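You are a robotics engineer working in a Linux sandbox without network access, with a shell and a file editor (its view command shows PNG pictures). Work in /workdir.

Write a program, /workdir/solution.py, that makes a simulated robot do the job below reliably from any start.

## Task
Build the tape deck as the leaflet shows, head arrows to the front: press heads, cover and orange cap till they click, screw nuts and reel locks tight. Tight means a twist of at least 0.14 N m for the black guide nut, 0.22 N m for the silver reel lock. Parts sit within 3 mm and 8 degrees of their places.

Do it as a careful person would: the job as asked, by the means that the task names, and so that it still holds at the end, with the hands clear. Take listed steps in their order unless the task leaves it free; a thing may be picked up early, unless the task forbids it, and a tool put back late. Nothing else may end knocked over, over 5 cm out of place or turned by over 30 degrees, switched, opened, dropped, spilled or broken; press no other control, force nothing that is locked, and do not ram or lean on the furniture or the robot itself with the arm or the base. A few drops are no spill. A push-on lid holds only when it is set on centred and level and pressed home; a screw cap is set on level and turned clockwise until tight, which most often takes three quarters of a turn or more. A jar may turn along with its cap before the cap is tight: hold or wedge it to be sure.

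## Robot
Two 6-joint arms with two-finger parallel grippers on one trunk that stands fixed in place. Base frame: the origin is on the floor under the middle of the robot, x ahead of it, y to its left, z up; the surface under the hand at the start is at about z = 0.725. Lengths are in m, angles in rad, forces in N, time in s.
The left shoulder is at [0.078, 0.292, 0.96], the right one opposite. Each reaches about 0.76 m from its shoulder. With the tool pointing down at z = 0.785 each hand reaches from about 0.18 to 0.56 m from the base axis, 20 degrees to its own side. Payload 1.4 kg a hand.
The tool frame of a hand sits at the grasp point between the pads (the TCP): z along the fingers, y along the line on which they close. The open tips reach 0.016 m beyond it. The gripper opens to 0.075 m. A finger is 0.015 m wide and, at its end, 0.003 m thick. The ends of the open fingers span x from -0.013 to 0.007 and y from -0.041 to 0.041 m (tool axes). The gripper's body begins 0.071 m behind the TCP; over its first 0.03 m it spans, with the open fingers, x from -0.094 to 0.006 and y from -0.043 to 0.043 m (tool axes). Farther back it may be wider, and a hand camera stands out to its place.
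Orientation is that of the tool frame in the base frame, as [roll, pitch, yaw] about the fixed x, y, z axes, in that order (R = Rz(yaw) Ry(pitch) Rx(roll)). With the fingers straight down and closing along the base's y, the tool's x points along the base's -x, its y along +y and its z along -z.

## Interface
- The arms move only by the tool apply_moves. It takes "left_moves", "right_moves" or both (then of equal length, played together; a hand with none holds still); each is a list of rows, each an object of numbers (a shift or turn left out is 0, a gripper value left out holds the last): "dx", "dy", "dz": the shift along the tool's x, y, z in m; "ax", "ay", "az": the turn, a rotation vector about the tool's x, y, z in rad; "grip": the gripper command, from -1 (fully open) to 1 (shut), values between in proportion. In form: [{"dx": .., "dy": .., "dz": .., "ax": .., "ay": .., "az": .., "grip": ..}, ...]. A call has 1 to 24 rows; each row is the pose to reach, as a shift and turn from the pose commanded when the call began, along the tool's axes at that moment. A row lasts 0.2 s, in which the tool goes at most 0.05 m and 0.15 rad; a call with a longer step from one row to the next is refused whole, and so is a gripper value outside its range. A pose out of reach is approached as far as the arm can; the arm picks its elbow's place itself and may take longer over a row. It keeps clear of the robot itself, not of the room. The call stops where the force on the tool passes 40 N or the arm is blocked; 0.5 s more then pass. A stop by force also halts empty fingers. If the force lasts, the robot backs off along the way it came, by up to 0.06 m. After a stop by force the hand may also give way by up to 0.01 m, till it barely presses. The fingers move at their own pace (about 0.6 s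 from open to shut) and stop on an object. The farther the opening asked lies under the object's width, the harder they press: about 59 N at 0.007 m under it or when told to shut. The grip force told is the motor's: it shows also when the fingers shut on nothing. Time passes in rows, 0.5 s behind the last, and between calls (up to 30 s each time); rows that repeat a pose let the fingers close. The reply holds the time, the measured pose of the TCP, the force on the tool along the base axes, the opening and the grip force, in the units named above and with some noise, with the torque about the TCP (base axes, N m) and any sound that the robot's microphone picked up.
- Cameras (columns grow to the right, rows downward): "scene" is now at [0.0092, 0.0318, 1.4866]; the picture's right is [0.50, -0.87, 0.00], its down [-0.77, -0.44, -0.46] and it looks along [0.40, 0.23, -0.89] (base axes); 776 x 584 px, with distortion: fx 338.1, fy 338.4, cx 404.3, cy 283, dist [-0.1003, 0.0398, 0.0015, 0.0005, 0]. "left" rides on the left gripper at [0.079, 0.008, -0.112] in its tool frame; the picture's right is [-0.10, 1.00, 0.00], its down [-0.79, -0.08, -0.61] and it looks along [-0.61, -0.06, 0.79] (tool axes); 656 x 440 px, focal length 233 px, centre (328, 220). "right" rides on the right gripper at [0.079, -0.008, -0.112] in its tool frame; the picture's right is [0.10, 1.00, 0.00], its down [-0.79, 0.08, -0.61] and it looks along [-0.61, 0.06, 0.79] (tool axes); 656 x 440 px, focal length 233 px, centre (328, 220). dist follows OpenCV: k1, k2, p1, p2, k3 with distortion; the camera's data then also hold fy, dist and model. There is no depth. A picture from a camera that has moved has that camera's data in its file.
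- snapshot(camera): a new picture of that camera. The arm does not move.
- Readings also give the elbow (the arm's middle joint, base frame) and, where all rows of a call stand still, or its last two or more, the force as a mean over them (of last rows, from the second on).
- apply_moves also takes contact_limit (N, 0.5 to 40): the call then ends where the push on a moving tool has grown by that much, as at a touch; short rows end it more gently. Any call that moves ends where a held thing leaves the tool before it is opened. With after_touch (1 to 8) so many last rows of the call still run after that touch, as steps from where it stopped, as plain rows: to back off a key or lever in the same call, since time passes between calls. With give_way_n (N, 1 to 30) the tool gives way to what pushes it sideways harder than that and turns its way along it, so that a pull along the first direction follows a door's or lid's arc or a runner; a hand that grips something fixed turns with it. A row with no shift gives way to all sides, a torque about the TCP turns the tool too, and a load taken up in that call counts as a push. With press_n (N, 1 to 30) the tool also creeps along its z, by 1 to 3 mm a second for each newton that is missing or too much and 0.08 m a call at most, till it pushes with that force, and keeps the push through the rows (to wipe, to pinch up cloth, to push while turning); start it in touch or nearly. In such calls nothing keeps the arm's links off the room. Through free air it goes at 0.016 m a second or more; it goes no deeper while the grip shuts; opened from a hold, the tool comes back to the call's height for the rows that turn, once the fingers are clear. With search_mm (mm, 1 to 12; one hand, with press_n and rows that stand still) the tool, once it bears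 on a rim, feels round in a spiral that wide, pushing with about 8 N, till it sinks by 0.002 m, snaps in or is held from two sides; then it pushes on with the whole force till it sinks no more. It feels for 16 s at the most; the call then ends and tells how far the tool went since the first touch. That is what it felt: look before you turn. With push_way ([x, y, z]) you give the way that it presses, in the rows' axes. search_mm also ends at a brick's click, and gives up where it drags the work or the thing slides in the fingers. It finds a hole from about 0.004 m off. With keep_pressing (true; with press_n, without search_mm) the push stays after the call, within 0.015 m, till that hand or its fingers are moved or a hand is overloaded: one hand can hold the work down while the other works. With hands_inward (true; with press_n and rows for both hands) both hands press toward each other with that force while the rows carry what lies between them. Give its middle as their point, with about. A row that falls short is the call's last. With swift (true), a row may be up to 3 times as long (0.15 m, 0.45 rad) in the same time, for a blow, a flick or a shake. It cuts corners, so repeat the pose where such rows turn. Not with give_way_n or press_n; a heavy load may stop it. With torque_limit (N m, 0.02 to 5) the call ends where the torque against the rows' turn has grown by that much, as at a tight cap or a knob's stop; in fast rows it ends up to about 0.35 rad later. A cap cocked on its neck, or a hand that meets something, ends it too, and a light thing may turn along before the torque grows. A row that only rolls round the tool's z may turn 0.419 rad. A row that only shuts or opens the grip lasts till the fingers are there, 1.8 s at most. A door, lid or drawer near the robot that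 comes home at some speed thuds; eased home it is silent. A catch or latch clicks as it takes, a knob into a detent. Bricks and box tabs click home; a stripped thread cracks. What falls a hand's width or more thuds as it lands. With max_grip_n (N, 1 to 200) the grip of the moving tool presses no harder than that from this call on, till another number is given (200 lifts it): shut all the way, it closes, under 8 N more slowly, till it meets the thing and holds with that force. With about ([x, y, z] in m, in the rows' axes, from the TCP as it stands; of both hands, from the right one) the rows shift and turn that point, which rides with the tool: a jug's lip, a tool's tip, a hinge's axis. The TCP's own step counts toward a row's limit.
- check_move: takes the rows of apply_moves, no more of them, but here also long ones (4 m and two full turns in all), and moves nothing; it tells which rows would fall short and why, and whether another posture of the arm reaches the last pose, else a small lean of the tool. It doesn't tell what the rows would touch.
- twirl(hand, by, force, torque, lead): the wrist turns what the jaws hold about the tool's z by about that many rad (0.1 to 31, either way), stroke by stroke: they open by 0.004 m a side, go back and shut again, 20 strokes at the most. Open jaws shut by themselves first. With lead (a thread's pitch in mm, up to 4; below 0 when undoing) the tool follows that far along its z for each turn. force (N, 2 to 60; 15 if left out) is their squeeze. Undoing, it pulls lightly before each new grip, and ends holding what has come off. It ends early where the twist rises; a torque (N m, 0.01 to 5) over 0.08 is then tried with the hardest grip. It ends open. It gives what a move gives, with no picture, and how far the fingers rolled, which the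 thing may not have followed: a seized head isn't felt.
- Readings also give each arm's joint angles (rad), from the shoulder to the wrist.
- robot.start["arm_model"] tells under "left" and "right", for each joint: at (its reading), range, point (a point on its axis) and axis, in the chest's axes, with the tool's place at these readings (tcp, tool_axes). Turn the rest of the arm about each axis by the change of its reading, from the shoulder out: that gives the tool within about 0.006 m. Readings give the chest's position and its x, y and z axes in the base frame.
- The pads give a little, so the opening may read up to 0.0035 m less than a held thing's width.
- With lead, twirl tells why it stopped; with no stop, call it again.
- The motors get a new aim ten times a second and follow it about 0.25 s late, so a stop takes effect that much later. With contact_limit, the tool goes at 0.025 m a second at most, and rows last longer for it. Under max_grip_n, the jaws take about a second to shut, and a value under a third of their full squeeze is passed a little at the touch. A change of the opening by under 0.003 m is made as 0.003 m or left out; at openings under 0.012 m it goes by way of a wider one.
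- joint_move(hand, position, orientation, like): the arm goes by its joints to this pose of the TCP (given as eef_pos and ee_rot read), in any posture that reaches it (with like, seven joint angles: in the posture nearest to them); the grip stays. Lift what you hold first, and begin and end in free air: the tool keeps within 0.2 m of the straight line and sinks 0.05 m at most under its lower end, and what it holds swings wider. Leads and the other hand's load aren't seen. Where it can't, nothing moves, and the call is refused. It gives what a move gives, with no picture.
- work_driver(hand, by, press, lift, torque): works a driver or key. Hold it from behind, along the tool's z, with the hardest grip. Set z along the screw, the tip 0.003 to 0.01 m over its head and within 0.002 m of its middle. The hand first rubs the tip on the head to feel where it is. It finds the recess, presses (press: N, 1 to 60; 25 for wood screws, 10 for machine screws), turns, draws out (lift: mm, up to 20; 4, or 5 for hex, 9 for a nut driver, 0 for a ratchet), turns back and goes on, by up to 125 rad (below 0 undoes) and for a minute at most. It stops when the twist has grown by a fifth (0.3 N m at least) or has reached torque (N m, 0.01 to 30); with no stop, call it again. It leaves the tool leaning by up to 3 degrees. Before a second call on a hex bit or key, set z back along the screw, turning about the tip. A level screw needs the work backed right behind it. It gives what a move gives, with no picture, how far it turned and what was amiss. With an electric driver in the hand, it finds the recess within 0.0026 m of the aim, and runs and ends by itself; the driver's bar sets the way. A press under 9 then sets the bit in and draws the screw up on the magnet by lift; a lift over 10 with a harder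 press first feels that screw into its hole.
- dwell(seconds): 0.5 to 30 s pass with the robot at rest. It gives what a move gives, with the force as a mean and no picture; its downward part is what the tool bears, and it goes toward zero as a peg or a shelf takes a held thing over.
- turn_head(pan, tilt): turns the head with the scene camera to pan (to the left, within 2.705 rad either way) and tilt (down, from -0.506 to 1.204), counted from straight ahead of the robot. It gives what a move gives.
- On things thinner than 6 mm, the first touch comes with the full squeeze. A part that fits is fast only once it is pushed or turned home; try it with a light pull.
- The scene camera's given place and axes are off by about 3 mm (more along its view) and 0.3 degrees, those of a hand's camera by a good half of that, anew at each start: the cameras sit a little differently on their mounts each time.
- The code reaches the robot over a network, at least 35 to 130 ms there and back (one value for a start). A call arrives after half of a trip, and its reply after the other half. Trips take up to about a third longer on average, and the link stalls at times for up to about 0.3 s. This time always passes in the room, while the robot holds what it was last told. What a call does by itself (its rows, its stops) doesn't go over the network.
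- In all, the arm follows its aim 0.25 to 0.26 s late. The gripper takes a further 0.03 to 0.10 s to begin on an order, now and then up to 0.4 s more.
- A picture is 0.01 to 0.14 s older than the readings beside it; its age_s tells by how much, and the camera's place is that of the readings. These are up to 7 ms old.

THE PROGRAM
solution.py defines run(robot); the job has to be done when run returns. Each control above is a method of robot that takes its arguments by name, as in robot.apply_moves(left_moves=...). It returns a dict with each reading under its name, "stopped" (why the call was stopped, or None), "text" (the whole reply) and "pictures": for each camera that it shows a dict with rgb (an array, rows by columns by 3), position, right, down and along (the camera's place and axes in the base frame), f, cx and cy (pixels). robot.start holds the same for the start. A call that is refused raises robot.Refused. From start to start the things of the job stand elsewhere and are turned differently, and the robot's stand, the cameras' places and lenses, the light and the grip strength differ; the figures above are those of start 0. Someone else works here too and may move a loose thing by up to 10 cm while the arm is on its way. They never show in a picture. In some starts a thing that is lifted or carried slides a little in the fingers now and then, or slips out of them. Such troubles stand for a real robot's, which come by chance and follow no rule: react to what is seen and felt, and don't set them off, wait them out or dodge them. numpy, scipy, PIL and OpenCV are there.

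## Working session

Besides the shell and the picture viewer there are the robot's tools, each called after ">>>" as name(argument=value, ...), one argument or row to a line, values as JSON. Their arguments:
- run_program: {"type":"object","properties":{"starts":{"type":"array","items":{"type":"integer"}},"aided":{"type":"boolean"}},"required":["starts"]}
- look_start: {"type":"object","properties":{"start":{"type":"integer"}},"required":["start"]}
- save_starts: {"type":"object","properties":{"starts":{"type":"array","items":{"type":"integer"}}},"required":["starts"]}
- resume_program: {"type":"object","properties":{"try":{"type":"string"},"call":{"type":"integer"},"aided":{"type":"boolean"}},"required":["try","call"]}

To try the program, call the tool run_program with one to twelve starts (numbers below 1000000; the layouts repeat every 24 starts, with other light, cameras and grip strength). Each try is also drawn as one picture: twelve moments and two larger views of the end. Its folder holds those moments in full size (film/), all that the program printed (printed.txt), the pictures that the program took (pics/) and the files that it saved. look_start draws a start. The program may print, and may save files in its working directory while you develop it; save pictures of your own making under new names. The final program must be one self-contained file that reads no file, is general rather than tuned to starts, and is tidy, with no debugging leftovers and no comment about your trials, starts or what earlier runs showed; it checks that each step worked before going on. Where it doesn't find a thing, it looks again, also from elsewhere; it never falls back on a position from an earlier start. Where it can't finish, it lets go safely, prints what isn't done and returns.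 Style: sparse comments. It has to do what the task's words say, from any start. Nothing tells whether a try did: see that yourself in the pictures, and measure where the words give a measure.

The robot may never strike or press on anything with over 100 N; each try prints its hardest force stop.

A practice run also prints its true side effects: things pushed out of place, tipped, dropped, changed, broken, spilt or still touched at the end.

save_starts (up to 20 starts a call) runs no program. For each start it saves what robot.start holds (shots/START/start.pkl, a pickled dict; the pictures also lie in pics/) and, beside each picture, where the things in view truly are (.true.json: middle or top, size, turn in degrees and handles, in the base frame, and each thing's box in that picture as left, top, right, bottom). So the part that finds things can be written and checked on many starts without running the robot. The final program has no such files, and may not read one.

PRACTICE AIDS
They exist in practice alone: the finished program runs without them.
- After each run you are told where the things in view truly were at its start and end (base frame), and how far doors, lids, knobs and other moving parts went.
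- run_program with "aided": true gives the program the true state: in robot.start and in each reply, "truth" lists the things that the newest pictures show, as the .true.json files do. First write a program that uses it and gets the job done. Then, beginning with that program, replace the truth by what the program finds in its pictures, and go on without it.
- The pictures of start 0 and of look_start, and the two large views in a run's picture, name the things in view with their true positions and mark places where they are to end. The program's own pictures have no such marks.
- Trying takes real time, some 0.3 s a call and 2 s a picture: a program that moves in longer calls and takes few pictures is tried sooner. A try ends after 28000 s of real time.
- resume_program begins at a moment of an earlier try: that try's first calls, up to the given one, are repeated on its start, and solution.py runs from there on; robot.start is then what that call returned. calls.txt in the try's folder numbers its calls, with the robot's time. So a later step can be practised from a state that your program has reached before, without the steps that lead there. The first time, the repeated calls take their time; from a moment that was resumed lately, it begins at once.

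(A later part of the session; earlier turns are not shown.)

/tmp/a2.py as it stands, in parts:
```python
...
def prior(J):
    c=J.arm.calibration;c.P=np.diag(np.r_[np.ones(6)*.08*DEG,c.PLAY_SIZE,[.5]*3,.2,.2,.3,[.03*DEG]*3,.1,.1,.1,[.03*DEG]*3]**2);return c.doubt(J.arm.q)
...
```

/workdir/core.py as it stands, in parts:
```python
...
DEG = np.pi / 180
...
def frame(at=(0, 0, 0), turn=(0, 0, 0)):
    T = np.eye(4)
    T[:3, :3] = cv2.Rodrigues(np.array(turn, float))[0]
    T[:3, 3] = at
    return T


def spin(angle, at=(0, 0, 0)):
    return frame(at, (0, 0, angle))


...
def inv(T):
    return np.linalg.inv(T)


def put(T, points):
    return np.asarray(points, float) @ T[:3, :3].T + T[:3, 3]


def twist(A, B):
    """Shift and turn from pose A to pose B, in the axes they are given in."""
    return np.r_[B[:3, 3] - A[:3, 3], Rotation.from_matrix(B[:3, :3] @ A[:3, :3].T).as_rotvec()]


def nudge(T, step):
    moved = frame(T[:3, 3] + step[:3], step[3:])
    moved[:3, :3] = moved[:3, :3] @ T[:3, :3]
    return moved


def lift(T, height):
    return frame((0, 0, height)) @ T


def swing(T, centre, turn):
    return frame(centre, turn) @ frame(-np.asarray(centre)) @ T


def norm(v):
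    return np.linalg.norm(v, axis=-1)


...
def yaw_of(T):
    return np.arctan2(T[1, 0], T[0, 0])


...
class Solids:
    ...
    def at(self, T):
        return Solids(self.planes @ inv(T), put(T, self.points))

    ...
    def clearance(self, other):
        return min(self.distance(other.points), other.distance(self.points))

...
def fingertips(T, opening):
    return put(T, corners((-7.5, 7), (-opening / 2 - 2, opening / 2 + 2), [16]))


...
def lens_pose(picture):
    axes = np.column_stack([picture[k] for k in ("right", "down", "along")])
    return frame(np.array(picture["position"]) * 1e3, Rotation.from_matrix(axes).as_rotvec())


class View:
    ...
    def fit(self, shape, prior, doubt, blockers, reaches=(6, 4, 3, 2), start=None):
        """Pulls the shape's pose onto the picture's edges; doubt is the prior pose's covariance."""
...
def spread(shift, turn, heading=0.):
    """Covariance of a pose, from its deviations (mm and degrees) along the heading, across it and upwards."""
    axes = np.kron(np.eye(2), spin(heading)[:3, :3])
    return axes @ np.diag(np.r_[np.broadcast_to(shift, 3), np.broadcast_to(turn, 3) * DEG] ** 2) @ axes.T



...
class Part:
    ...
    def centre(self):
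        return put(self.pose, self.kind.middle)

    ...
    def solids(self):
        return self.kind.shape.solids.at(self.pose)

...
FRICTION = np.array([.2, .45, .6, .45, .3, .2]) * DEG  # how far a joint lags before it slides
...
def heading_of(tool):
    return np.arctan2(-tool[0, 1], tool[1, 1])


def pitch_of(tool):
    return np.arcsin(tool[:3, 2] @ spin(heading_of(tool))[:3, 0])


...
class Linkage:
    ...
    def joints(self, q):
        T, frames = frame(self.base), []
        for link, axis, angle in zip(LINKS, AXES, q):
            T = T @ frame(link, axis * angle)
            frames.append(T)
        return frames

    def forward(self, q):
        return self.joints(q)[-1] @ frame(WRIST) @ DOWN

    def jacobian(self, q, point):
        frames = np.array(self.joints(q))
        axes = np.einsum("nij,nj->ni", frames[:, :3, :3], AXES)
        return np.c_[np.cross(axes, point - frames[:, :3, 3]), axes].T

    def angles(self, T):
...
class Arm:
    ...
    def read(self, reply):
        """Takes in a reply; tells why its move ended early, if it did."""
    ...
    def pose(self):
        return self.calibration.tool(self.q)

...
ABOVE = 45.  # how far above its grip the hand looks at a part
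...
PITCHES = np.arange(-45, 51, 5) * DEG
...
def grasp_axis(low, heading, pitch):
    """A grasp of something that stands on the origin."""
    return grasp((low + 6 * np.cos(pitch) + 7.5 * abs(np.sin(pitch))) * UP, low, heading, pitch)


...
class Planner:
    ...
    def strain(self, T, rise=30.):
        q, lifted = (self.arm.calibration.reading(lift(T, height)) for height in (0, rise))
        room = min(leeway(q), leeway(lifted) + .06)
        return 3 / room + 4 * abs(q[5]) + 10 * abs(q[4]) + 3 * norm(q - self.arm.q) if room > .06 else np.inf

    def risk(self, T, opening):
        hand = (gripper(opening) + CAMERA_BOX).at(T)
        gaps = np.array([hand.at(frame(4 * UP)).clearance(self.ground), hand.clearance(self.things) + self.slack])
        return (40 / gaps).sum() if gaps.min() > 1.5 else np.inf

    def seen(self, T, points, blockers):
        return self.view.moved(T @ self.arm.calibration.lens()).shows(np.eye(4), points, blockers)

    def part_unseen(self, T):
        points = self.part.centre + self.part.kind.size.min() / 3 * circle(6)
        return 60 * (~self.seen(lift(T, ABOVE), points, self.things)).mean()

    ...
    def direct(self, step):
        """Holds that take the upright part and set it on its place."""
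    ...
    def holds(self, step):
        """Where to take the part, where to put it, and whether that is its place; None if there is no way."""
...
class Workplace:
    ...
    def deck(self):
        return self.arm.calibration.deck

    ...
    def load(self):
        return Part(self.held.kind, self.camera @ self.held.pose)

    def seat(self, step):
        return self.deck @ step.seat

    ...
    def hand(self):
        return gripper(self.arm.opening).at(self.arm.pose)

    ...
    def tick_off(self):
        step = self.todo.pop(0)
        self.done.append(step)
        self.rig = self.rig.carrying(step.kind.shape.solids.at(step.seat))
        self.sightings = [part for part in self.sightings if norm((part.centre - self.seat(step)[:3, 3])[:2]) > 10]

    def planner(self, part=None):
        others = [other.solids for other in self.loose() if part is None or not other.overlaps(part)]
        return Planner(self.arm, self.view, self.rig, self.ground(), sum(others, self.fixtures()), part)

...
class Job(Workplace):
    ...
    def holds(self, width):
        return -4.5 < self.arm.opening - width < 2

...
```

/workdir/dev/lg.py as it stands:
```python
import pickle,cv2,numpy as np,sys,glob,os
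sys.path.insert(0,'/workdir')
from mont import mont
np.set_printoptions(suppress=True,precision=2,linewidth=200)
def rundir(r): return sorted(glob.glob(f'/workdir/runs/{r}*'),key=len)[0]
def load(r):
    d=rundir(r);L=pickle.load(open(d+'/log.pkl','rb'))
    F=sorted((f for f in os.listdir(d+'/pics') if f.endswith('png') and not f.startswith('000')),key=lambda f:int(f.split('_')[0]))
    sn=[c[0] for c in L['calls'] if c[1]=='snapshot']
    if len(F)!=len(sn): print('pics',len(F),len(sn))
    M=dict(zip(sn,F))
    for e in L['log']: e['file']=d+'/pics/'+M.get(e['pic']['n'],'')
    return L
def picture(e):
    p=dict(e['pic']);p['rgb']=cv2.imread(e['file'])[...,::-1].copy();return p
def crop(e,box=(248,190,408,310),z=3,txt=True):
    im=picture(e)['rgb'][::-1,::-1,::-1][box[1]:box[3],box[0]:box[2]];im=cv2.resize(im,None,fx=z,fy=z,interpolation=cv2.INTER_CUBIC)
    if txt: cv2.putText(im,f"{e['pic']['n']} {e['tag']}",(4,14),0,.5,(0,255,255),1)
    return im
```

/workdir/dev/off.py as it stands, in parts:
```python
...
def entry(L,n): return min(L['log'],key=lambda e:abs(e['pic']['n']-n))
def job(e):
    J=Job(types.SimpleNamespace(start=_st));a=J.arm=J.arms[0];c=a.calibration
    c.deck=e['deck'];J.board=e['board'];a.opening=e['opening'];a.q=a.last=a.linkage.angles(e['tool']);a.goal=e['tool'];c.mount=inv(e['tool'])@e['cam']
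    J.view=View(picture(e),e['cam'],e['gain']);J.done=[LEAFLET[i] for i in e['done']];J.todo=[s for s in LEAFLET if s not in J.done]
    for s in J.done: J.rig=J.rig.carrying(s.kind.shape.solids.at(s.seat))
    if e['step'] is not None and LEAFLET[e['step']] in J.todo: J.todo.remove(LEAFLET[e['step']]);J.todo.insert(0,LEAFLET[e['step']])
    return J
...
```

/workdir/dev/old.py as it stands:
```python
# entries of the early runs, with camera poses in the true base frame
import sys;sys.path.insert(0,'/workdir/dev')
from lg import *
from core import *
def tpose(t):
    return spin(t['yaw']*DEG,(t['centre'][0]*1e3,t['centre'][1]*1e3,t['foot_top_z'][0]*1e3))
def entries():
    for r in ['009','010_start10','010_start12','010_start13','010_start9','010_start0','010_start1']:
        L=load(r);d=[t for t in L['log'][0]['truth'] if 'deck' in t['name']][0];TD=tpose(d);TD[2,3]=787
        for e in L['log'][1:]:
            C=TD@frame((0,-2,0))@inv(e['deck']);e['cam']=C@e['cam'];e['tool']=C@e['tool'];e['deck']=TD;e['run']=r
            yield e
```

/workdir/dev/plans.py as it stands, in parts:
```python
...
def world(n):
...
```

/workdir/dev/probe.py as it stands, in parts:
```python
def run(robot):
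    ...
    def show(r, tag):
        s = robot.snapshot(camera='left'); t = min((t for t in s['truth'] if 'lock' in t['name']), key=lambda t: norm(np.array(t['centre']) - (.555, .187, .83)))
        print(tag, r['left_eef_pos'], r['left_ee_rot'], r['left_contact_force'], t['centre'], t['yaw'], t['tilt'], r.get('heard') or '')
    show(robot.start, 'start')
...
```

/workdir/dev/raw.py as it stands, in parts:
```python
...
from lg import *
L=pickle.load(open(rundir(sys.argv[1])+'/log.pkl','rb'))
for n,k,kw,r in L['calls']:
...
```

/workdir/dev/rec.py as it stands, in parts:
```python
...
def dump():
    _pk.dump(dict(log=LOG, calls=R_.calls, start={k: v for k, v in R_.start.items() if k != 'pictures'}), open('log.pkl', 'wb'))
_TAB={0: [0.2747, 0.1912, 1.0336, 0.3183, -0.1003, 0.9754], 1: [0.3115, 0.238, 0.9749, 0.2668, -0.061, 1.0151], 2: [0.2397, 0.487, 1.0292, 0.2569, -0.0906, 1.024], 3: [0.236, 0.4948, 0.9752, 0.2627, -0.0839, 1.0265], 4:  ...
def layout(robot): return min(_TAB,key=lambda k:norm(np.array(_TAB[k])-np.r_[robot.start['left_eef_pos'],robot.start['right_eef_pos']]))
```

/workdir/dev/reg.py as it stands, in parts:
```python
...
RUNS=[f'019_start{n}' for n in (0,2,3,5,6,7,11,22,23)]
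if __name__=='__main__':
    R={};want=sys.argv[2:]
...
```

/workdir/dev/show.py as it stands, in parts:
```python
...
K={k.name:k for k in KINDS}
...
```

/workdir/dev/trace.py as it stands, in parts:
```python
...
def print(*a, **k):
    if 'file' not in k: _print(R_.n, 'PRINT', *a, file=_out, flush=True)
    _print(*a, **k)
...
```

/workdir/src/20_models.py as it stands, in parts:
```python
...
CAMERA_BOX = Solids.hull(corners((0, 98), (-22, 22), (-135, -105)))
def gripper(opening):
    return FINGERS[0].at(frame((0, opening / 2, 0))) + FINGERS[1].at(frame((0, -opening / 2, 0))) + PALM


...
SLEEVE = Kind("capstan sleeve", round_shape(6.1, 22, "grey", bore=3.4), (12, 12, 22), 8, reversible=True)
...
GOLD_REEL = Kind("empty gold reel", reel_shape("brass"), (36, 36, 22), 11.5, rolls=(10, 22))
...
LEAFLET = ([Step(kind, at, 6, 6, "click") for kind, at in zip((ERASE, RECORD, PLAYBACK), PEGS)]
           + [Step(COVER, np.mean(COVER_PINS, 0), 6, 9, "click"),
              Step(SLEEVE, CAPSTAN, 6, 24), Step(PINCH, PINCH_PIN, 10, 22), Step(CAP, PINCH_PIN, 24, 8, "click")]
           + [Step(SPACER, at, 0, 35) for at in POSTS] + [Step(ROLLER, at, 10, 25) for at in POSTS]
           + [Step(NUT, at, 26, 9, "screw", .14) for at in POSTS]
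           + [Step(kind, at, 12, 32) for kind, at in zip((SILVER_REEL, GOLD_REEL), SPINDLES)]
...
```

View /workdir/v/a.png

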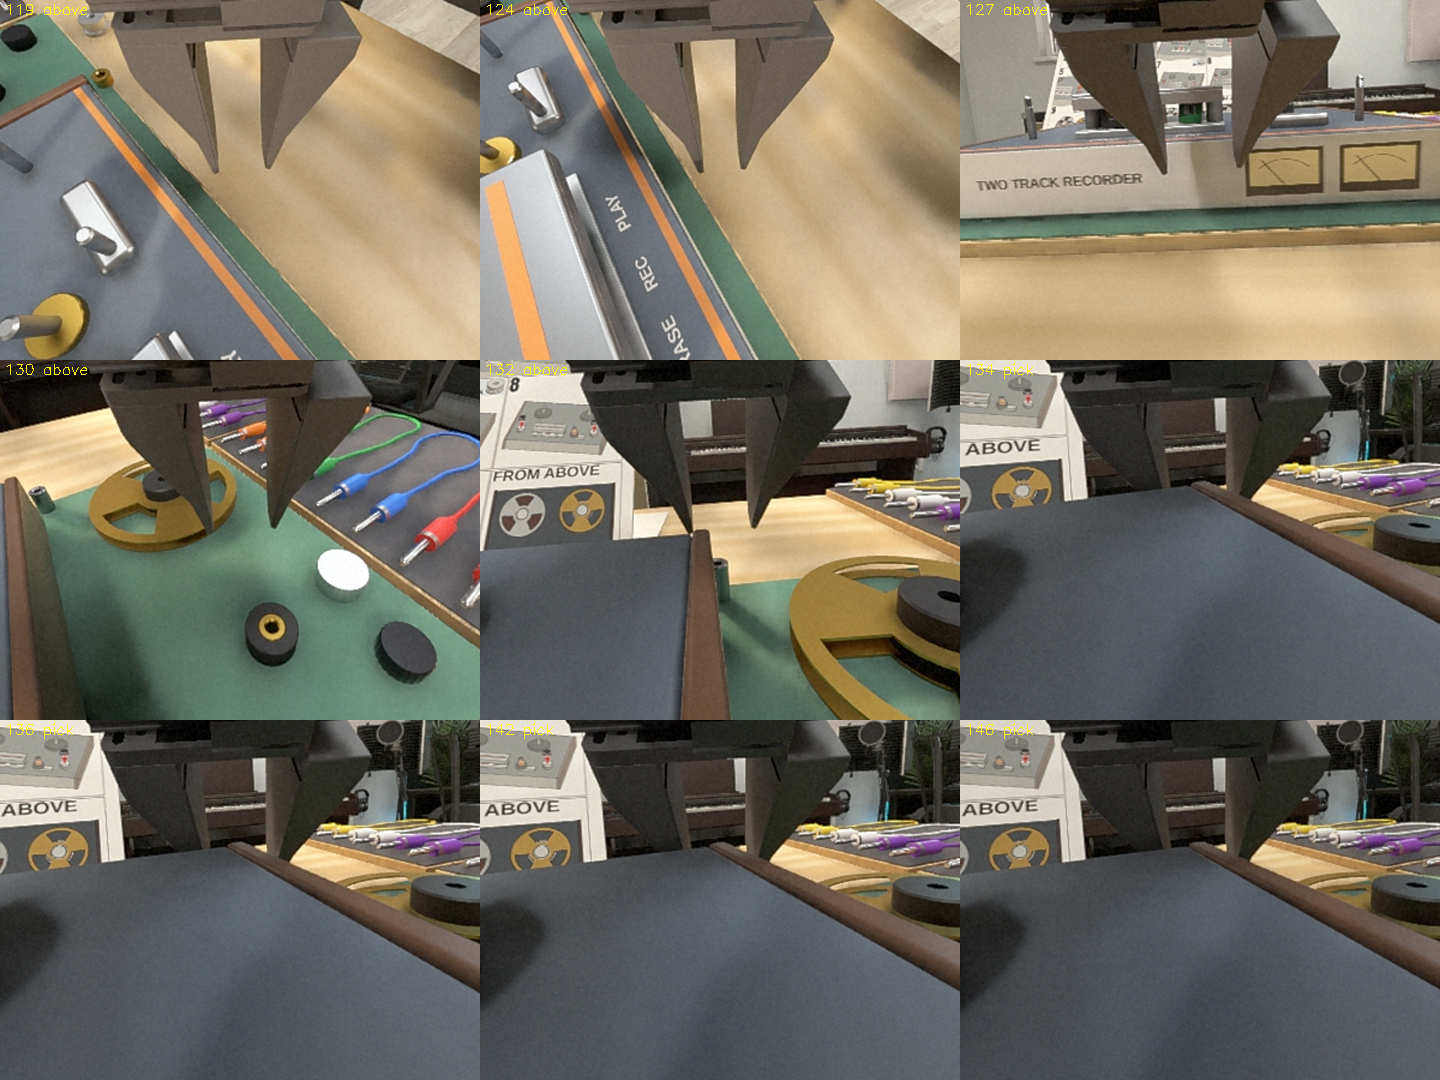

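```bash
cd /workdir && cat > /tmp/s1.py <<'E'
import sys;sys.path.insert(0,'/workdir/dev')
from plans import *
for n in (3,8):
    J=world(n)
    for i in range(4):
        J.sightings=[p for p in J.sightings if p.kind is not LEAFLET[i].kind];J.tick_off()
    p=[p for p in J.sightings if p.kind is SLEEVE][0];pl=J.planner(p);c=J.arm.calibration
    print(n,p.centre,J.deck[:3,3],[(q.kind.name,q.centre.round()) for q in J.sightings if 0<norm(q.centre-p.centre)<150])
    for pitch in PITCHES[PITCHES>.3]:
        s=''
        for h in np.arange(-45,61,15):
            T=p.pose@grasp_axis(SLEEVE.tips,h*DEG,pitch);st=pl.strain(T)
            if st<np.inf: s+=f" | h{h} s{st:.0f} r{pl.risk(T,30):.0f}/{pl.risk(T,19):.0f} u{pl.part_unseen(T):.0f}/{pl.part_unseen(lift(T,-ABOVE)):.0f}"
        print(round(pitch/DEG),s)
E
python /tmp/s1.py; cat > /tmp/s2.py <<'E'
import sys;sys.path.insert(0,'/tmp')
from a2 import prior
from off import *
L=load('019_start3')
for n in (130,132,134,136,165,167):
    e=entry(L,n);J=job(e);f=J.view.fit(J.rig,J.deck,prior(J),J.hand());p=put(inv(J.deck),[655,95,748]);print(n,f.hits,f.share,put(f.pose,p)-put(J.deck,p))
E
python /tmp/s2.py
```

```text
3 [655.  94. 748.] [510. 270. 787.] [('empty gold reel', array([605.,   2., 748.]))]
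20 
25 
30 
35 
40 
45 
50 
8 [654. 100. 748.] [510. 270. 787.] [('empty gold reel', array([605.,   2., 748.]))]
20 
25 
30 
35  | h45 s20 rinf/inf u60/60 | h60 s15 rinf/inf u60/60
40  | h30 s18 rinf/inf u60/60 | h45 s12 rinf/inf u60/60 | h60 s10 rinf/inf u60/60
45  | h15 s27 rinf/inf u60/60 | h30 s15 rinf/inf u60/60 | h45 s11 rinf/inf u60/60 | h60 s8 rinf/inf u60/60
50  | h15 s21 rinf/inf u60/60 | h30 s15 rinf/inf u60/60 | h45 s11 rinf/inf u60/60 | h60 s8 rinf/inf u60/60
130 35 1.0 [-0.92 -2.87  0.39]
132 30 0.6976744186046512 [-0.08 -2.02  1.39]
134 22 0.5945945945945946 [ 0.76 -1.87  1.32]
136 23 0.6216216216216216 [ 1.04 -1.34  0.92]
165 23 0.8518518518518519 [ 0.04 -2.26  1.34]
167 13 0.5909090909090909 [0.66 1.09 0.58]
```

```bash
cd /workdir && sed -i 's/T=p.pose@grasp_axis/T=frame(p.pose[:3,3])@grasp_axis/; s/np.arange(-45,61,15)/np.arange(-60,41,10)/' /tmp/s1.py && python /tmp/s1.py | cut -c1-260
```

```text
3 [655.  94. 748.] [510. 270. 787.] [('empty gold reel', array([605.,   2., 748.]))]
20 
25 
30 
35  | h-30 s23 rinf/inf u60/60 | h-20 s18 r20/inf u60/60 | h-10 s21 rinf/inf u60/60 | h0 s41 rinf/inf u50/60
40  | h-50 s23 rinf/inf u60/60 | h-40 s16 rinf/inf u60/60 | h-30 s12 rinf/inf u60/60 | h-20 s10 rinf/inf u60/60 | h-10 s12 rinf/inf u60/60 | h0 s15 rinf/inf u50/60 | h10 s21 rinf/inf u0/0
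45  | h-60 s25 rinf/inf u60/60 | h-50 s17 rinf/inf u60/60 | h-40 s13 rinf/inf u60/60 | h-30 s11 rinf/inf u60/60 | h-20 s8 rinf/inf u60/60 | h-10 s10 rinf/inf u60/60 | h0 s13 rinf/inf u60/60 | h10 s16 rinf/inf u0/0 | h20 s22 rinf/inf u0/0
50  | h-60 s20 rinf/inf u60/60 | h-50 s16 rinf/inf u60/60 | h-40 s13 rinf/inf u60/60 | h-30 s10 rinf/inf u60/60 | h-20 s8 rinf/inf u60/60 | h-10 s10 rinf/inf u60/60 | h0 s12 rinf/inf u60/60 | h10 s15 rinf/inf u0/0 | h20 s19 rinf/inf u0/0 | h30 s34 rinf/inf u0/
8 [654. 100. 748.] [510. 270. 787.] [('empty gold reel', array([605.,   2., 748.]))]
20 
25 
30 
35  | h-40 s33 rinf/inf u60/60 | h-30 s19 rinf/inf u60/60 | h-20 s15 rinf/inf u60/60 | h-10 s18 rinf/inf u60/60 | h0 s26 rinf/inf u60/60
40  | h-50 s21 rinf/inf u60/60 | h-40 s15 rinf/inf u60/60 | h-30 s12 rinf/inf u60/60 | h-20 s10 rinf/inf u60/60 | h-10 s11 rinf/inf u60/60 | h0 s14 rinf/inf u60/60 | h10 s19 rinf/inf u40/40 | h20 s45 rinf/inf u10/10
45  | h-60 s23 rinf/inf u60/60 | h-50 s16 rinf/inf u60/60 | h-40 s13 rinf/inf u60/60 | h-30 s11 rinf/inf u60/60 | h-20 s8 rinf/inf u60/60 | h-10 s10 rinf/inf u60/60 | h0 s12 rinf/inf u60/60 | h10 s15 rinf/inf u40/40 | h20 s21 rinf/inf u10/10
50  | h-60 s20 rinf/inf u60/60 | h-50 s16 rinf/inf u60/60 | h-40 s13 rinf/inf u60/60 | h-30 s10 rinf/inf u60/60 | h-20 s8 rinf/inf u60/60 | h-10 s10 rinf/inf u60/60 | h0 s12 rinf/inf u60/60 | h10 s15 rinf/inf u40/40 | h20 s18 rinf/inf u10/10 | h30 s28 rinf/inf
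```

```bash
cd /workdir && cat > /tmp/s1.py <<'E'
import sys;sys.path.insert(0,'/workdir/dev')
from plans import *
for n in (3,8):
    J=world(n)
    for i in range(4):
        J.sightings=[p for p in J.sightings if p.kind is not LEAFLET[i].kind];J.tick_off()
    p=[p for p in J.sightings if p.kind is SLEEVE][0];pl=J.planner(p);c=J.arm.calibration;reel=[q for q in J.sightings if q.kind is GOLD_REEL][0].solids;deck=J.rig.solids.at(J.deck)
    for pitch in PITCHES[PITCHES>.55]:
        s=''
        for h in (-20,0,10,20,30,40):
            T=frame(p.pose[:3,3])@grasp_axis(SLEEVE.tips+4,h*DEG,pitch);st=pl.strain(T);F=gripper(24).at(T);C=CAMERA_BOX.at(T)
            if st<np.inf: s+=f" | h{h} s{st:.0f} d{F.clearance(deck):.0f}/{C.clearance(deck):.0f} r{F.clearance(reel):.0f}/{C.clearance(reel):.0f} g{C.clearance(pl.ground):.0f}"
        print(round(pitch/DEG),s)
    print(pl.direct(LEAFLET[4]));r=pl.holds(LEAFLET[4]);print(pl.slack,r[0].cost,r[0].opening,heading_of(r[0].pose)/DEG,pitch_of(r[0].pose)/DEG,r[0].pose[:3,3],r[2])
E
python /tmp/s1.py | cut -c1-260; python dev/show.py full 019_start3 130 132 134 165 206 208
```

```text
35  | h-20 s18 d2/5 r22/70 g59 | h0 s46 d-2/6 r21/55 g59
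40  | h-20 s10 d-0/-4 r21/68 g47 | h0 s15 d-5/-4 r20/51 g47 | h10 s21 d-5/6 r18/41 g47
45  | h-20 s8 d-3/-17 r20/66 g34 | h0 s13 d-5/-17 r20/46 g34 | h10 s16 d-5/4 r17/35 g34 | h20 s22 d-8/22 r20/24 g34
50  | h-20 s8 d-6/-24 r19/63 g20 | h0 s12 d-7/-19 r19/42 g20 | h10 s15 d-7/3 r17/29 g20 | h20 s19 d-10/20 r19/20 g20 | h30 s34 d-5/34 r19/10 g20
(<core.Hold object at 0x7f537d1dd490>, <core.Hold object at 0x7f537d1cf5f0>)
0 114.98936749714277 30.0 -8.99999999999999 35.0 [652.79  94.35 769.41] False
35  | h-20 s16 d0/2 r24/72 g59 | h0 s27 d-2/7 r22/56 g59
40  | h-20 s10 d-1/-4 r24/69 g47 | h0 s14 d-2/-4 r21/52 g47 | h10 s19 d-5/1 r22/44 g47 | h20 s46 d-8/19 r22/35 g47
45  | h-20 s8 d-4/-17 r24/67 g34 | h0 s12 d-4/-17 r20/50 g34 | h10 s15 d-6/-0 r20/38 g34 | h20 s21 d-9/16 r20/26 g34
50  | h-20 s8 d-5/-24 r24/67 g20 | h0 s12 d-7/-24 r19/44 g20 | h10 s15 d-8/-2 r19/32 g20 | h20 s18 d-11/16 r19/20 g20 | h30 s28 d-10/29 r19/10 g20
(<core.Hold object at 0x7f537d1dd550>, <core.Hold object at 0x7f537d1cca10>)
0 97.27950461053966 29.999999999999996 -17.00000000000001 35.0 [651.86 100.65 769.41] False
```

View /workdir/v/a.png

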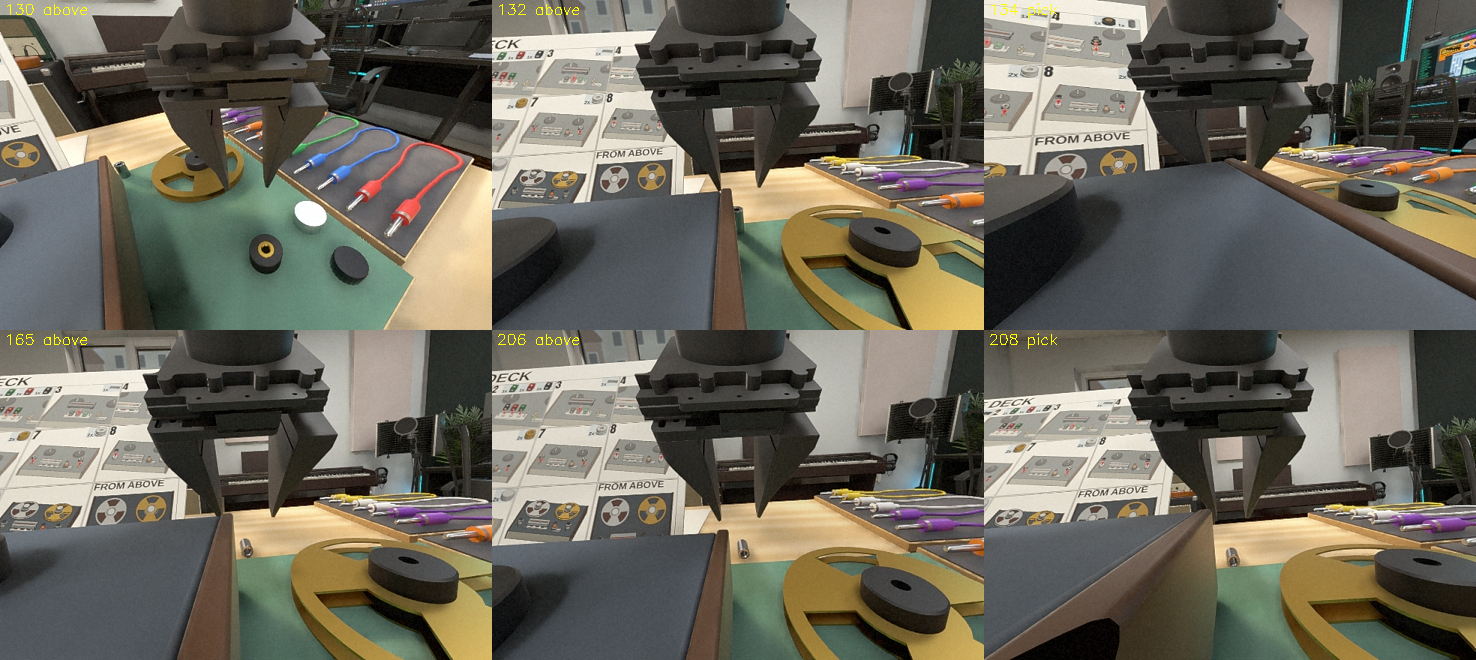

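```bash
cd /workdir && cat > /tmp/t1.py <<'E'
import sys;sys.path.insert(0,'/workdir/dev')
from off import *
import re
for n in (0,2,3,5,6,7,11,22,23):
    L=load(f'019_start{n}');s=''
    for st in (None,0,3,6,9,12):
        E=[e for e in L['log'] if e['step']==st]
        if E: D=E[-1]['deck'];s+=f" | z{D[2,3]-787:+.1f} sx{-D[0,2]/DEG:+.2f} sy{-D[1,2]/DEG:+.2f}"
    print(n,s)
    T=open(rundir(f'019_start{n}')+'/out.txt').read()
    F=re.findall(r'(\d+)\s+feel (\S+) corr \[(.*?)\] tips (\S+)',T)[:14]
    print('     ',' '.join(f"{float(h):.0f}:{float(c.split()[2]):+.1f}/{float(t):+.1f}" for k,h,c,t in F))
E
python /tmp/t1.py
```

```text
0  | z-0.1 sx-0.67 sy-0.02 | z-1.6 sx-0.64 sy+0.08 | z-1.6 sx-1.07 sy+0.16 | z-2.3 sx-0.79 sy+0.10 | z-2.9 sx-0.68 sy+0.04 | z-3.0 sx-0.82 sy+0.02
      787:-0.1/+0.0 737:-2.1/+0.0 737:-0.4/+0.1 737:+0.4/-0.1 737:-0.2/+0.0 737:-1.4/+0.2 737:-0.9/+0.3 725:-2.6/+0.7 725:-1.5/+0.6 725:-1.1/+0.3 725:-2.1/+0.7 725:-2.3/+0.5 737:-1.3/+0.2 737:+0.6/-0.2
2  | z-0.1 sx-0.57 sy-0.29 | z+0.3 sx-0.54 sy-0.23 | z-0.2 sx-0.65 sy-0.19 | z-0.8 sx-0.69 sy-0.07 | z-1.3 sx-0.47 sy-0.09 | z-1.4 sx-0.52 sy-0.10
      787:-0.4/+0.0 737:+0.6/-0.0 737:-1.1/+0.1 737:-0.3/+0.1 737:-1.4/+0.2 737:-1.5/+0.3 737:-0.0/+0.0 725:-0.4/+0.1 725:-1.8/+0.6 725:-0.9/+0.1 725:-0.2/+0.1 725:-3.0/+0.4 737:+0.7/-0.3 737:-0.6/+0.2
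3  | z-0.1 sx-0.47 sy+0.22 | z-2.0 sx-0.50 sy+0.32 | z-2.7 sx-0.56 sy+0.42 | z-2.3 sx-0.77 sy+0.41 | z-2.4 sx-0.79 sy+0.40 | z-2.3 sx-0.79 sy+0.38
      787:-0.1/+0.0 737:-2.6/+0.1 737:-0.5/+0.1 737:-0.3/+0.1 737:+2.5/-0.4 737:-0.7/+0.2 737:+1.2/-0.5 725:-4.5/+0.8 725:+0.9/-0.3 737:-1.8/+0.5 737:+1.5/-0.4 737:+0.0/+6.5 737:-2.0/+0.0 725:-4.6/+0.3
5  | z-0.1 sx-0.40 sy-0.09 | z-0.2 sx-0.53 sy+0.02 | z-0.6 sx-0.85 sy+0.06 | z-1.5 sx-0.92 sy+0.12 | z-1.9 sx-0.77 sy+0.11 | z-2.0 sx-0.74 sy+0.03
      787:+0.2/-0.0 737:-0.6/+0.0 737:+0.3/-0.0 737:-2.0/+0.3 737:-0.9/+0.1 737:-0.6/+0.2 725:-2.1/+0.5 725:-1.0/+0.3 725:-0.9/+0.1 725:-0.6/+0.2 737:-0.4/+0.1 737:-0.0/+0.0 737:-1.6/+0.0
6  | z-0.1 sx-0.45 sy-0.23 | z-0.4 sx-0.42 sy-0.13 | z-0.5 sx-0.46 sy-0.13 | z-0.7 sx-0.51 sy-0.12 | z-1.3 sx-0.24 sy-0.13 | z-1.1 sx-0.32 sy-0.13
      787:+0.2/-0.0 737:-0.3/+0.0 737:-0.1/+0.0 737:-0.1/+0.0 737:-0.6/+0.1 737:-0.7/+0.2 737:+0.1/-0.0 725:-0.8/+0.2 725:-2.7/+0.6 725:-0.2/+0.1 725:-1.4/+0.2 737:+0.0/-8.3 737:+0.0/-6.1 725:-0.7/+0.2
7  | z-0.0 sx-0.27 sy-0.34 | z+0.1 sx-0.13 sy-0.27 | z+0.8 sx-0.17 sy-0.15 | z+0.2 sx-0.22 sy-0.12 | z-0.1 sx-0.27 sy-0.14 | z-0.5 sx-0.27 sy-0.11
      787:+1.0/-0.1 737:+0.2/-0.0 737:+1.2/-0.2 737:+0.0/-0.0 737:-1.4/+0.4 737:-2.4/+0.4 737:+0.3/-0.1 725:-0.4/+0.1 725:-3.9/+0.6 725:+0.0/+9.0 725:+0.0/-0.0 725:-1.1/+0.5 737:+0.3/-0.1 737:-1.4/+0.4
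11  | z-0.1 sx-0.05 sy+0.06 | z-2.3 sx-0.28 sy+0.21 | z-2.3 sx-0.48 sy+0.22 | z-2.4 sx-0.44 sy+0.22 | z-3.1 sx+0.33 sy+0.30 | z-3.1 sx+0.16 sy+0.32
      787:-2.3/+0.2 737:-3.3/+0.1 737:-2.0/+0.1 737:+0.2/-0.1 737:-0.3/+0.1 737:+0.0/-0.0 737:-1.6/+0.3 725:-4.1/+0.6 725:-1.3/+0.3 725:-0.3/+0.1 725:-3.6/+0.7 737:-0.4/+0.1 725:+0.1/-0.0 737:-2.0/+0.3
22  | z-0.1 sx-0.76 sy+0.07 | z-0.3 sx-0.79 sy+0.07 | z-0.4 sx-0.88 sy+0.02 | z-0.8 sx-0.67 sy-0.00 | z-1.0 sx-0.53 sy+0.02 | z-1.3 sx-0.73 sy+0.02
      787:-0.7/+0.1 737:-0.3/+0.0 737:-1.6/+0.1 737:+0.1/-0.0 737:+0.4/-0.1 737:-0.7/+0.2 737:-0.5/+0.1 725:-0.0/+19.5 725:-3.4/+0.7 725:-1.2/+0.4 725:-0.2/+0.0 725:-0.9/+0.3 725:-5.0/+0.4 725:-1.6/+0.3
23  | z+0.0 sx+0.16 sy+0.01 | z+0.1 sx+0.06 sy+0.12 | z-0.0 sx-0.19 sy+0.10 | z-0.7 sx-0.85 sy-0.07 | z-0.4 sx-0.34 sy-0.08 | z-1.0 sx-0.40 sy-0.11
      787:-1.8/+0.1 737:-0.1/+0.0 737:-1.1/+0.1 737:+0.9/-0.1 737:-2.4/+0.3 737:-2.9/+0.3 737:-0.7/+0.1 725:-2.3/+0.2 725:-2.5/+0.0 725:-1.8/+0.2 725:-3.8/+0.6 737:+0.8/-0.1 725:+0.5/-0.1 737:-2.8/+0.3
```

```bash
cd /workdir && cat > dev/meas.py <<'E'
# deck sightings and touches of a run, for replaying the calibration
import sys;sys.path.insert(0,'/workdir/dev')
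from off import *
import re
OUT={}
for r in sys.argv[2:]:
    L=load(r);T=open(rundir(r)+'/out.txt').read();F={int(k):(float(h),float(t)) for k,h,t in re.findall(r'(\d+)\s+feel (\S+) corr \[.*?\] tips (\S+)',T)}
    ori=[int(k) for k in re.findall(r'(\d+) ORIENT',T)];end=min(ori[1:]+[800]);M=[];seen=set()
    for e in L['log']:
        n=e['pic']['n']
        if n>end: break
        if n in seen: continue
        seen.add(n);m=dict(n=n,q=e['q'],cam=e['cam'],deck=e['deck'],tool=e['tool'],opening=e['opening'],tag=e['tag'],step=e['step'],held=e['held'] and e['held'][0],aim=e['aim'])
        if n in F and abs(F[n][1])<2: m['touch']=F[n][0]
        if e['aligned']:
            J=job(e);st=J.todo[0];ld=K[e['held'][0]].shape.solids.at(e['cam']@e['held'][1]) if e['held'] else st.kind.shape.solids.at(J.seat(st))
            D=spread(6,1.5);f=J.view.fit(J.rig,J.deck,D,J.hand()+ld,(3,2))
            if f.hits>=30 and f.share>.6:
                I=np.linalg.inv(f.doubt);m['info']=I-np.linalg.inv(D);m['vec']=I@twist(J.deck,f.pose)
        M.append(m)
    st=L['start'];OUT[r]=dict(M=M,mount=None,pic0=L['log'][0]['pic']);print(r,len(M),sum('info' in m for m in M),sum('touch' in m for m in M))
pickle.dump(OUT,open(sys.argv[1],'wb'))
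E
time python dev/meas.py /tmp/meas.pkl 019_start{0,2,3,5,6,7,11,22,23}; ls runs/019_start0/pics | head -3; cat runs/019_start0/pics/000_left.json | head -c 600
```

```text
019_start0 202 156 17
019_start2 180 141 14
019_start3 282 163 11
019_start5 157 114 12
019_start6 261 200 14
019_start7 209 137 13
019_start11 211 153 14
019_start22 284 157 18
019_start23 292 141 15
000_left.json
000_left.png
000_right.json
{"position": [0.1951, 0.1997, 1.1457], "right": [0.0983, 0.9951, 0.0015], "down": [0.7823, -0.0782, 0.618], "along": [0.6151, -0.0596, -0.7861], "f": 232.9, "cx": 328.0, "cy": 220.0, "age_s": 0.049}
real	0m35.323s
user	0m31.587s
sys	0m0.833s
```

```bash
cd /workdir && cat > dev/calfit.py <<'E'
import sys;sys.path.insert(0,'/workdir/dev')
from off import *
import core,json
from scipy.linalg import cho_factor,cho_solve,solve_triangular
LK=Linkage('left')
def feats(m):
    q=m['q'];F=np.array(LK.joints(q));com=put(F[-1],(0,0,-60));J=LK.jacobian(q,com)[2]/300;el=LK.jacobian(q,F[2][:3,3])[2]/300
    lag=LK.angles(m['aim'])-q;E=np.eye(6);G={}
    for i in (1,2,3,4): G[f'sag{i+1}']=-E[i]*J[i]*DEG*(1 if i<3 else 3)
    G['sagE']=-E[1]*el[1]*DEG
    for i in range(6): G[f'flex{i+1}']=-E[i]*(lag-lag.clip(-FRICTION,FRICTION))[i]*.1
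    for i in range(6): G[f'back{i+1}']=-E[i]*np.tanh(lag/FRICTION)[i]*.1*DEG
    for i in range(6): G[f'gain{i+1}']=E[i]*(q[i]-(0,.8,-.3,-.8,0,0)[i])*.01
    return G
def model(m,x,mount,dq=0,links=None):
    old=core.LINKS
    if links is not None: core.LINKS=old+links
    T=frame(x[6:9])@swing(LK.forward(m['q']+x[:6]+dq),LK.base,x[9:12]);core.LINKS=old
    return T,T@mount@frame(x[12:15],x[15:18])
def resid(m,x,mount,D,dq=0,links=None):
    T,C=model(m,x,mount,dq,links);r=[]
    if 'W' in m: r=list(m['W']@(twist(m['deck'],m['cam']@inv(C)@nudge(D,np.r_[0,0,x[18:21],0]))-m['d']))
    if 'touch' in m:
        t=fingertips(T,m['opening']);t=t[m['tip']];h=787+x[18]+np.cross(np.r_[x[19:21],0],t-D[:3,3])[2] if m['touch']>760 else m['touch'];r.append((t[2]-h)/.3)
    return np.array(r)
LINKP={'up_z':(2,2),'fore_x':(3,0),'fore_z':(3,2),'w_z':(4,2),'sh_x':(1,0),'fore_y':(3,1)}
def prepare(file):
    OUT=pickle.load(open(file,'rb'));P={}
    for r,o in OUT.items():
        d=rundir(r);L=pickle.load(open(d+'/log.pkl','rb'));st=L['start'];pic=json.load(open(d+'/pics/000_left.json'))
        mount=inv(frame(np.array(st['left_eef_pos'])*1e3,Rotation.from_euler('xyz',st['left_ee_rot']).as_rotvec()))@lens_pose(pic)
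        M=o['M'];D=spin(yaw_of(M[3]['deck']),(*M[3]['deck'][:2,3],787));trav=np.zeros((len(M),2))
        for k,m in enumerate(M):
            if k: dq=m['q']-M[k-1]['q'];trav[k]=trav[k-1]+(norm(dq)+.02,abs(dq[0])+.01)
            if 'info' in m:
                I=m['info']+np.linalg.inv(spread(30,10));m['d']=np.linalg.solve(I,m['vec']);R=np.linalg.inv(I)+spread(.1,.02);m['W']=np.linalg.inv(np.linalg.cholesky(R))
            if 'touch' in m: m['tip']=fingertips(m['tool'],m['opening'])[:,2].argmin()
        use=[k for k,m in enumerate(M) if 'W' in m or 'touch' in m];M=[M[k] for k in use];trav=trav[use];x=np.zeros(21)
        sd=np.r_[np.array([1.2,1.2,1.2,2.5,2.5,2.5])*DEG,7,7,7,[.3*DEG]*3,1.3,1.3,2,[.2*DEG]*3,.01,1e-4,1e-4]
        for it in range(3):
            S=M[::4] if it<2 else M;f=lambda x,**k:np.concatenate([resid(m,x,mount,D,**k) for m in S]);y=f(x);H=np.column_stack([(f(x+1e-5*e)-y)/1e-5 for e in np.eye(21)])
            if it<2: x=x-np.linalg.solve(H.T@H/9+np.diag(sd**-2),H.T@y/9+x/sd**2)
        idx=np.concatenate([[k]*(6*('W' in m)+('touch' in m)) for k,m in enumerate(M)]);FE=[feats(m) for m in M]
        G={n:(H[:,:6]*np.array([FE[k][n] for k in idx])).sum(1) for n in FE[0]}
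        for n,ij in LINKP.items(): l=np.zeros((6,3));l[ij]=.01;G[n]=(f(x,links=l)-y)/.01
        h=np.concatenate([[0]*(6*('W' in m))+([m['touch']] if 'touch' in m else []) for m in M])
        for n,v in (('hdeck',787),('hboard',737),('htable',725)): G[n]=-(np.abs(h-v)<5).astype(float)/.3
        P[r]=dict(y=y-H@x,H=H,G=G,trav=trav[idx],idx=idx,h=h)
    return P
def solve(P,names,deck=(1.2,.6),stand=(.01,.01),play=(.2,.08,.08,.15,.2,.2),white=0,noise=1,each=False,local={}):
    A=np.zeros((len(names)+1,)*2);ld=0;per={}
    for r,p in P.items():
        sd=np.r_[np.array([1.2,1.2,1.2,2.5,2.5,2.5])*DEG,7,7,7,stand[0]*DEG,stand[0]*DEG,stand[1]*DEG,1.3,1.3,2,[.2*DEG]*3,deck[0],[deck[1]*DEG]*2]
        H=p['H'];C=(H*sd**2)@H.T+noise**2*np.eye(len(H));t=np.abs(p['trav'][:,None]-p['trav'][None]);k=np.exp(-t[...,0]/.3)
        for i in range(6): C+=np.outer(H[:,i],H[:,i])*((play[i]*DEG)**2*(k*np.exp(-t[...,1]/.02) if i==0 else k)+(white*DEG)**2*(p['idx'][:,None]==p['idx']))
        for n,s in local.items(): C+=np.outer(p['G'][n],p['G'][n])*s**2
        Lc=np.linalg.cholesky(C);Z=solve_triangular(Lc,np.column_stack([p['G'][n] for n in names]+[p['y']]),lower=True);a=Z.T@Z;A+=a;ld+=2*np.log(np.diag(Lc)).sum()
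        if each: print(r,-np.linalg.solve(a[:-1,:-1]+np.eye(len(names))/9,a[:-1,-1]))
    n=len(names);I=A[:-1,:-1]+np.eye(n)/9;g=-np.linalg.solve(I,A[:-1,-1]) if n else np.zeros(0);chi=A[-1,-1]+g@A[:-1,-1]
    return round(chi+ld),round(chi/sum(len(p['y']) for p in P.values()),2),' '.join(f'{a}={v:.2f}±{s:.2f}' for a,v,s in zip(names,g,np.sqrt(np.diag(np.linalg.inv(I))) if n else []))
if __name__=='__main__':
    P=prepare(sys.argv[1]);pickle.dump(P,open(sys.argv[2],'wb'))
E
time python dev/calfit.py /tmp/meas.pkl /tmp/lin.pkl; cat > /tmp/f1.py <<'E'
import sys;sys.path.insert(0,'/workdir/dev')
from calfit import *
P=pickle.load(open('/tmp/lin.pkl','rb'));S=['sag2','sagE','sag3','sag4','sag5'];Hh=['hdeck','hboard','htable'];R=dict(deck=(.01,.001))
print('now',solve(P,[]));print('rigid',solve(P,[],**R));print('rigid+stand',solve(P,[],**R,stand=(.6,.01)))
print('rigid sag',solve(P,S,**R));print('rigid sag h',solve(P,S+Hh,**R));print('free sag',solve(P,S))
print('links',solve(P,S+Hh+list(LINKP),**R))
print('flex',solve(P,S+Hh+[f'{w}{i}' for w in('flex','back') for i in range(1,7)],**R))
print('gain',solve(P,S+Hh+[f'gain{i}' for i in range(1,7)],**R))
E
time python /tmp/f1.py
```

```text
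now (19885, np.float64(0.45), '')
rigid (20870, np.float64(0.59), '')
rigid+stand (19313, np.float64(0.39), '')
rigid sag (20521, np.float64(0.54), 'sag2=0.24±0.07 sagE=0.27±0.07 sag3=-0.24±0.09 sag4=0.44±0.04 sag5=-0.07±0.12')
rigid sag h (20246, np.float64(0.51), 'sag2=0.21±0.08 sagE=0.22±0.08 sag3=0.03±0.10 sag4=0.42±0.04 sag5=0.05±0.12 hdeck=-0.36±0.20 hboard=0.94±0.19 htable=2.00±0.19')
free sag (19565, np.float64(0.42), 'sag2=0.02±0.07 sagE=0.32±0.08 sag3=0.17±0.10 sag4=0.42±0.04 sag5=0.64±0.12')
links (20042, np.float64(0.49), 'sag2=0.46±0.09 sagE=-0.17±0.10 sag3=-0.41±0.13 sag4=0.45±0.04 sag5=-0.01±0.12 hdeck=-0.73±0.28 hboard=0.61±0.28 htable=1.70±0.29 up_z=0.02±0.18 fore_x=-0.69±0.38 fore_z=0.43±1.40 w_z=0.58±0.35 sh_x=-1.80±0.39 fore_y=0.24±0.22')
flex (19903, np.float64(0.47), 'sag2=0.16±0.08 sagE=0.24±0.08 sag3=0.11±0.10 sag4=0.40±0.04 sag5=-0.00±0.12 hdeck=-0.37±0.20 hboard=0.75±0.19 htable=1.61±0.20 flex1=-0.26±0.61 flex2=-0.99±0.06 flex3=-0.40±0.16 flex4=-0.23±0.15 flex5=-0.57±0.43 flex6=-0.83±0.52 back1=1.02±0.14 back2=0.25±0.05 back3=0.23±0.07 back4=0.26±0.09 back5=0.50±0.13 back6=0.17±0.10')
gain (20141, np.float64(0.5), 'sag2=0.25±0.08 sagE=-0.54±0.20 sag3=-0.26±0.11 sag4=0.42±0.06 sag5=5.26±1.15 hdeck=-0.82±0.21 hboard=0.44±0.19 htable=1.58±0.20 gain1=-0.20±0.04 gain2=0.64±0.21 gain3=-0.27±0.05 gain4=-0.12±0.09 gain5=4.85±1.06 gain6=-0.00±0.03')
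real	0m10.700s
user	0m10.764s
sys	0m0.112s

real	0m7.001s
user	0m13.121s
sys	0m0.311s
```

```bash
cd /workdir && cat > /tmp/f1.py <<'E'
import sys;sys.path.insert(0,'/workdir/dev')
from calfit import *
P=pickle.load(open('/tmp/lin.pkl','rb'));S=['sag2','sagE','sag3','sag4','sag5'];Hh=['hdeck','hboard','htable'];R=dict(deck=(.01,.001),stand=(.6,.01))
FB=[f'{w}{i}' for w in('flex','back') for i in range(1,7)];B=FB[6:]
for p in P.values(): p['G']['tx']=p['H'][:,9]*DEG;p['G']['ty']=p['H'][:,10]*DEG
print('tilts',solve(P,['tx','ty'],deck=(.01,.001),each=True))
print('sag',solve(P,S,**R));print('h',solve(P,Hh,**R));print('sag h',solve(P,S+Hh,**R));print('flex',solve(P,S+Hh+FB,**R));print('links',solve(P,S+Hh+FB+list(LINKP),**R))
print('gain',solve(P,S+Hh+FB+[f'gain{i}' for i in range(1,7)],**R))
print('deckfree',solve(P,S+Hh+FB,deck=(1,.2),stand=(.6,.01)))
print('few',solve(P,['sag4','sag2','flex2']+B,**R,each=True))
E
time python /tmp/f1.py
```

```text
019_start0 [-0.12 -1.45]
019_start2 [ 0.17 -0.79]
019_start3 [-0.43 -0.83]
019_start5 [ 0.03 -1.11]
019_start6 [ 0.14 -0.59]
019_start7 [ 0.24 -0.5 ]
019_start11 [-0.03 -1.3 ]
019_start22 [-0.04 -1.03]
019_start23 [ 0.13 -1.25]
tilts (19698, np.float64(0.45), 'tx=0.00±0.01 ty=-0.88±0.03')
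sag (18952, np.float64(0.35), 'sag2=0.22±0.07 sagE=0.09±0.08 sag3=0.15±0.09 sag4=0.38±0.04 sag5=0.94±0.12')
h (19230, np.float64(0.38), 'hdeck=-1.39±0.17 hboard=-0.71±0.16 htable=-0.29±0.17')
sag h (18900, np.float64(0.34), 'sag2=0.27±0.08 sagE=0.01±0.08 sag3=0.16±0.10 sag4=0.37±0.04 sag5=0.92±0.12 hdeck=-0.51±0.20 hboard=0.03±0.19 htable=0.60±0.20')
flex (18615, np.float64(0.3), 'sag2=0.24±0.08 sagE=0.04±0.08 sag3=0.22±0.10 sag4=0.35±0.04 sag5=0.86±0.13 hdeck=-0.50±0.20 hboard=-0.10±0.19 htable=0.30±0.20 flex1=0.10±0.61 flex2=-0.86±0.06 flex3=-0.48±0.16 flex4=-0.24±0.15 flex5=-0.31±0.44 flex6=-0.79±0.52 back1=1.01±0.14 back2=0.26±0.05 back3=0.23±0.07 back4=0.25±0.09 back5=0.46±0.13 back6=0.19±0.10')
links (18407, np.float64(0.28), 'sag2=0.48±0.09 sagE=-0.24±0.11 sag3=-0.29±0.13 sag4=0.40±0.05 sag5=0.82±0.13 hdeck=-0.78±0.29 hboard=-0.32±0.29 htable=0.13±0.30 flex1=0.23±0.61 flex2=-0.88±0.07 flex3=-0.55±0.16 flex4=-0.28±0.15 flex5=-0.32±0.44 flex6=-0.81±0.52 back1=0.99±0.14 back2=0.23±0.05 back3=0.19±0.07 back4=0.19±0.09 back5=0.47±0.13 back6=0.19±0.10 up_z=-0.41±0.18 fore_x=-1.06±0.38 fore_z=0.47±1.40 w_z=0.76±0.36 sh_x=-0.84±0.40 fore_y=0.24±0.22')
gain (18510, np.float64(0.29), 'sag2=0.30±0.08 sagE=-0.35±0.20 sag3=-0.16±0.11 sag4=0.36±0.06 sag5=1.81±1.17 hdeck=-1.05±0.21 hboard=-0.64±0.20 htable=-0.22±0.21 flex1=0.19±0.61 flex2=-0.89±0.07 flex3=-0.52±0.16 flex4=-0.25±0.15 flex5=-0.32±0.44 flex6=-0.76±0.52 back1=1.01±0.14 back2=0.23±0.05 back3=0.19±0.07 back4=0.21±0.09 back5=0.47±0.13 back6=0.19±0.10 gain1=-0.18±0.04 gain2=0.13±0.22 gain3=-0.38±0.05 gain4=-0.13±0.09 gain5=0.91±1.08 gain6=-0.02±0.03')
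deckfree (18559, np.float64(0.29), 'sag2=0.23±0.08 sagE=0.06±0.08 sag3=0.20±0.11 sag4=0.35±0.04 sag5=0.90±0.13 hdeck=-0.42±0.20 hboard=0.01±0.38 htable=0.60±0.41 flex1=0.13±0.61 flex2=-0.87±0.07 flex3=-0.47±0.16 flex4=-0.23±0.15 flex5=-0.32±0.44 flex6=-0.79±0.52 back1=1.02±0.14 back2=0.25±0.05 back3=0.22±0.07 back4=0.25±0.09 back5=0.49±0.13 back6=0.20±0.10')
019_start0 [ 0.26  0.25 -0.89  1.05  0.22  0.23  0.14  0.51  0.14]
019_start2 [ 0.45  0.35 -0.95  0.76  0.07 -0.08 -0.09  0.61  0.2 ]
019_start3 [ 0.31  0.4  -1.19  1.32  0.21  0.08  0.24  0.53  0.23]
019_start5 [ 0.53  0.37 -1.17  1.28  0.25  0.28  0.47  0.31  0.15]
019_start6 [ 0.43  0.37 -1.04  0.19  0.28  0.25  0.4   0.46  0.03]
019_start7 [ 0.58  0.31 -0.56  1.39  0.28  0.04  0.2   0.42  0.03]
019_start11 [ 0.28  0.36 -1.07  1.2   0.37  0.24  0.37  0.7   0.19]
019_start22 [ 0.3   0.38 -0.23  1.68  0.48  0.35  0.35  0.8   0.21]
019_start23 [ 0.45  0.08 -0.51  0.83  0.36  0.16  0.03  0.63 -0.08]
few (18709, np.float64(0.32), 'sag4=0.40±0.03 sag2=0.32±0.03 flex2=-0.90±0.06 back1=1.04±0.13 back2=0.29±0.04 back3=0.16±0.07 back4=0.21±0.08 back5=0.56±0.12 back6=0.13±0.08')
real	0m8.053s
user	0m15.202s
sys	0m0.322s
```

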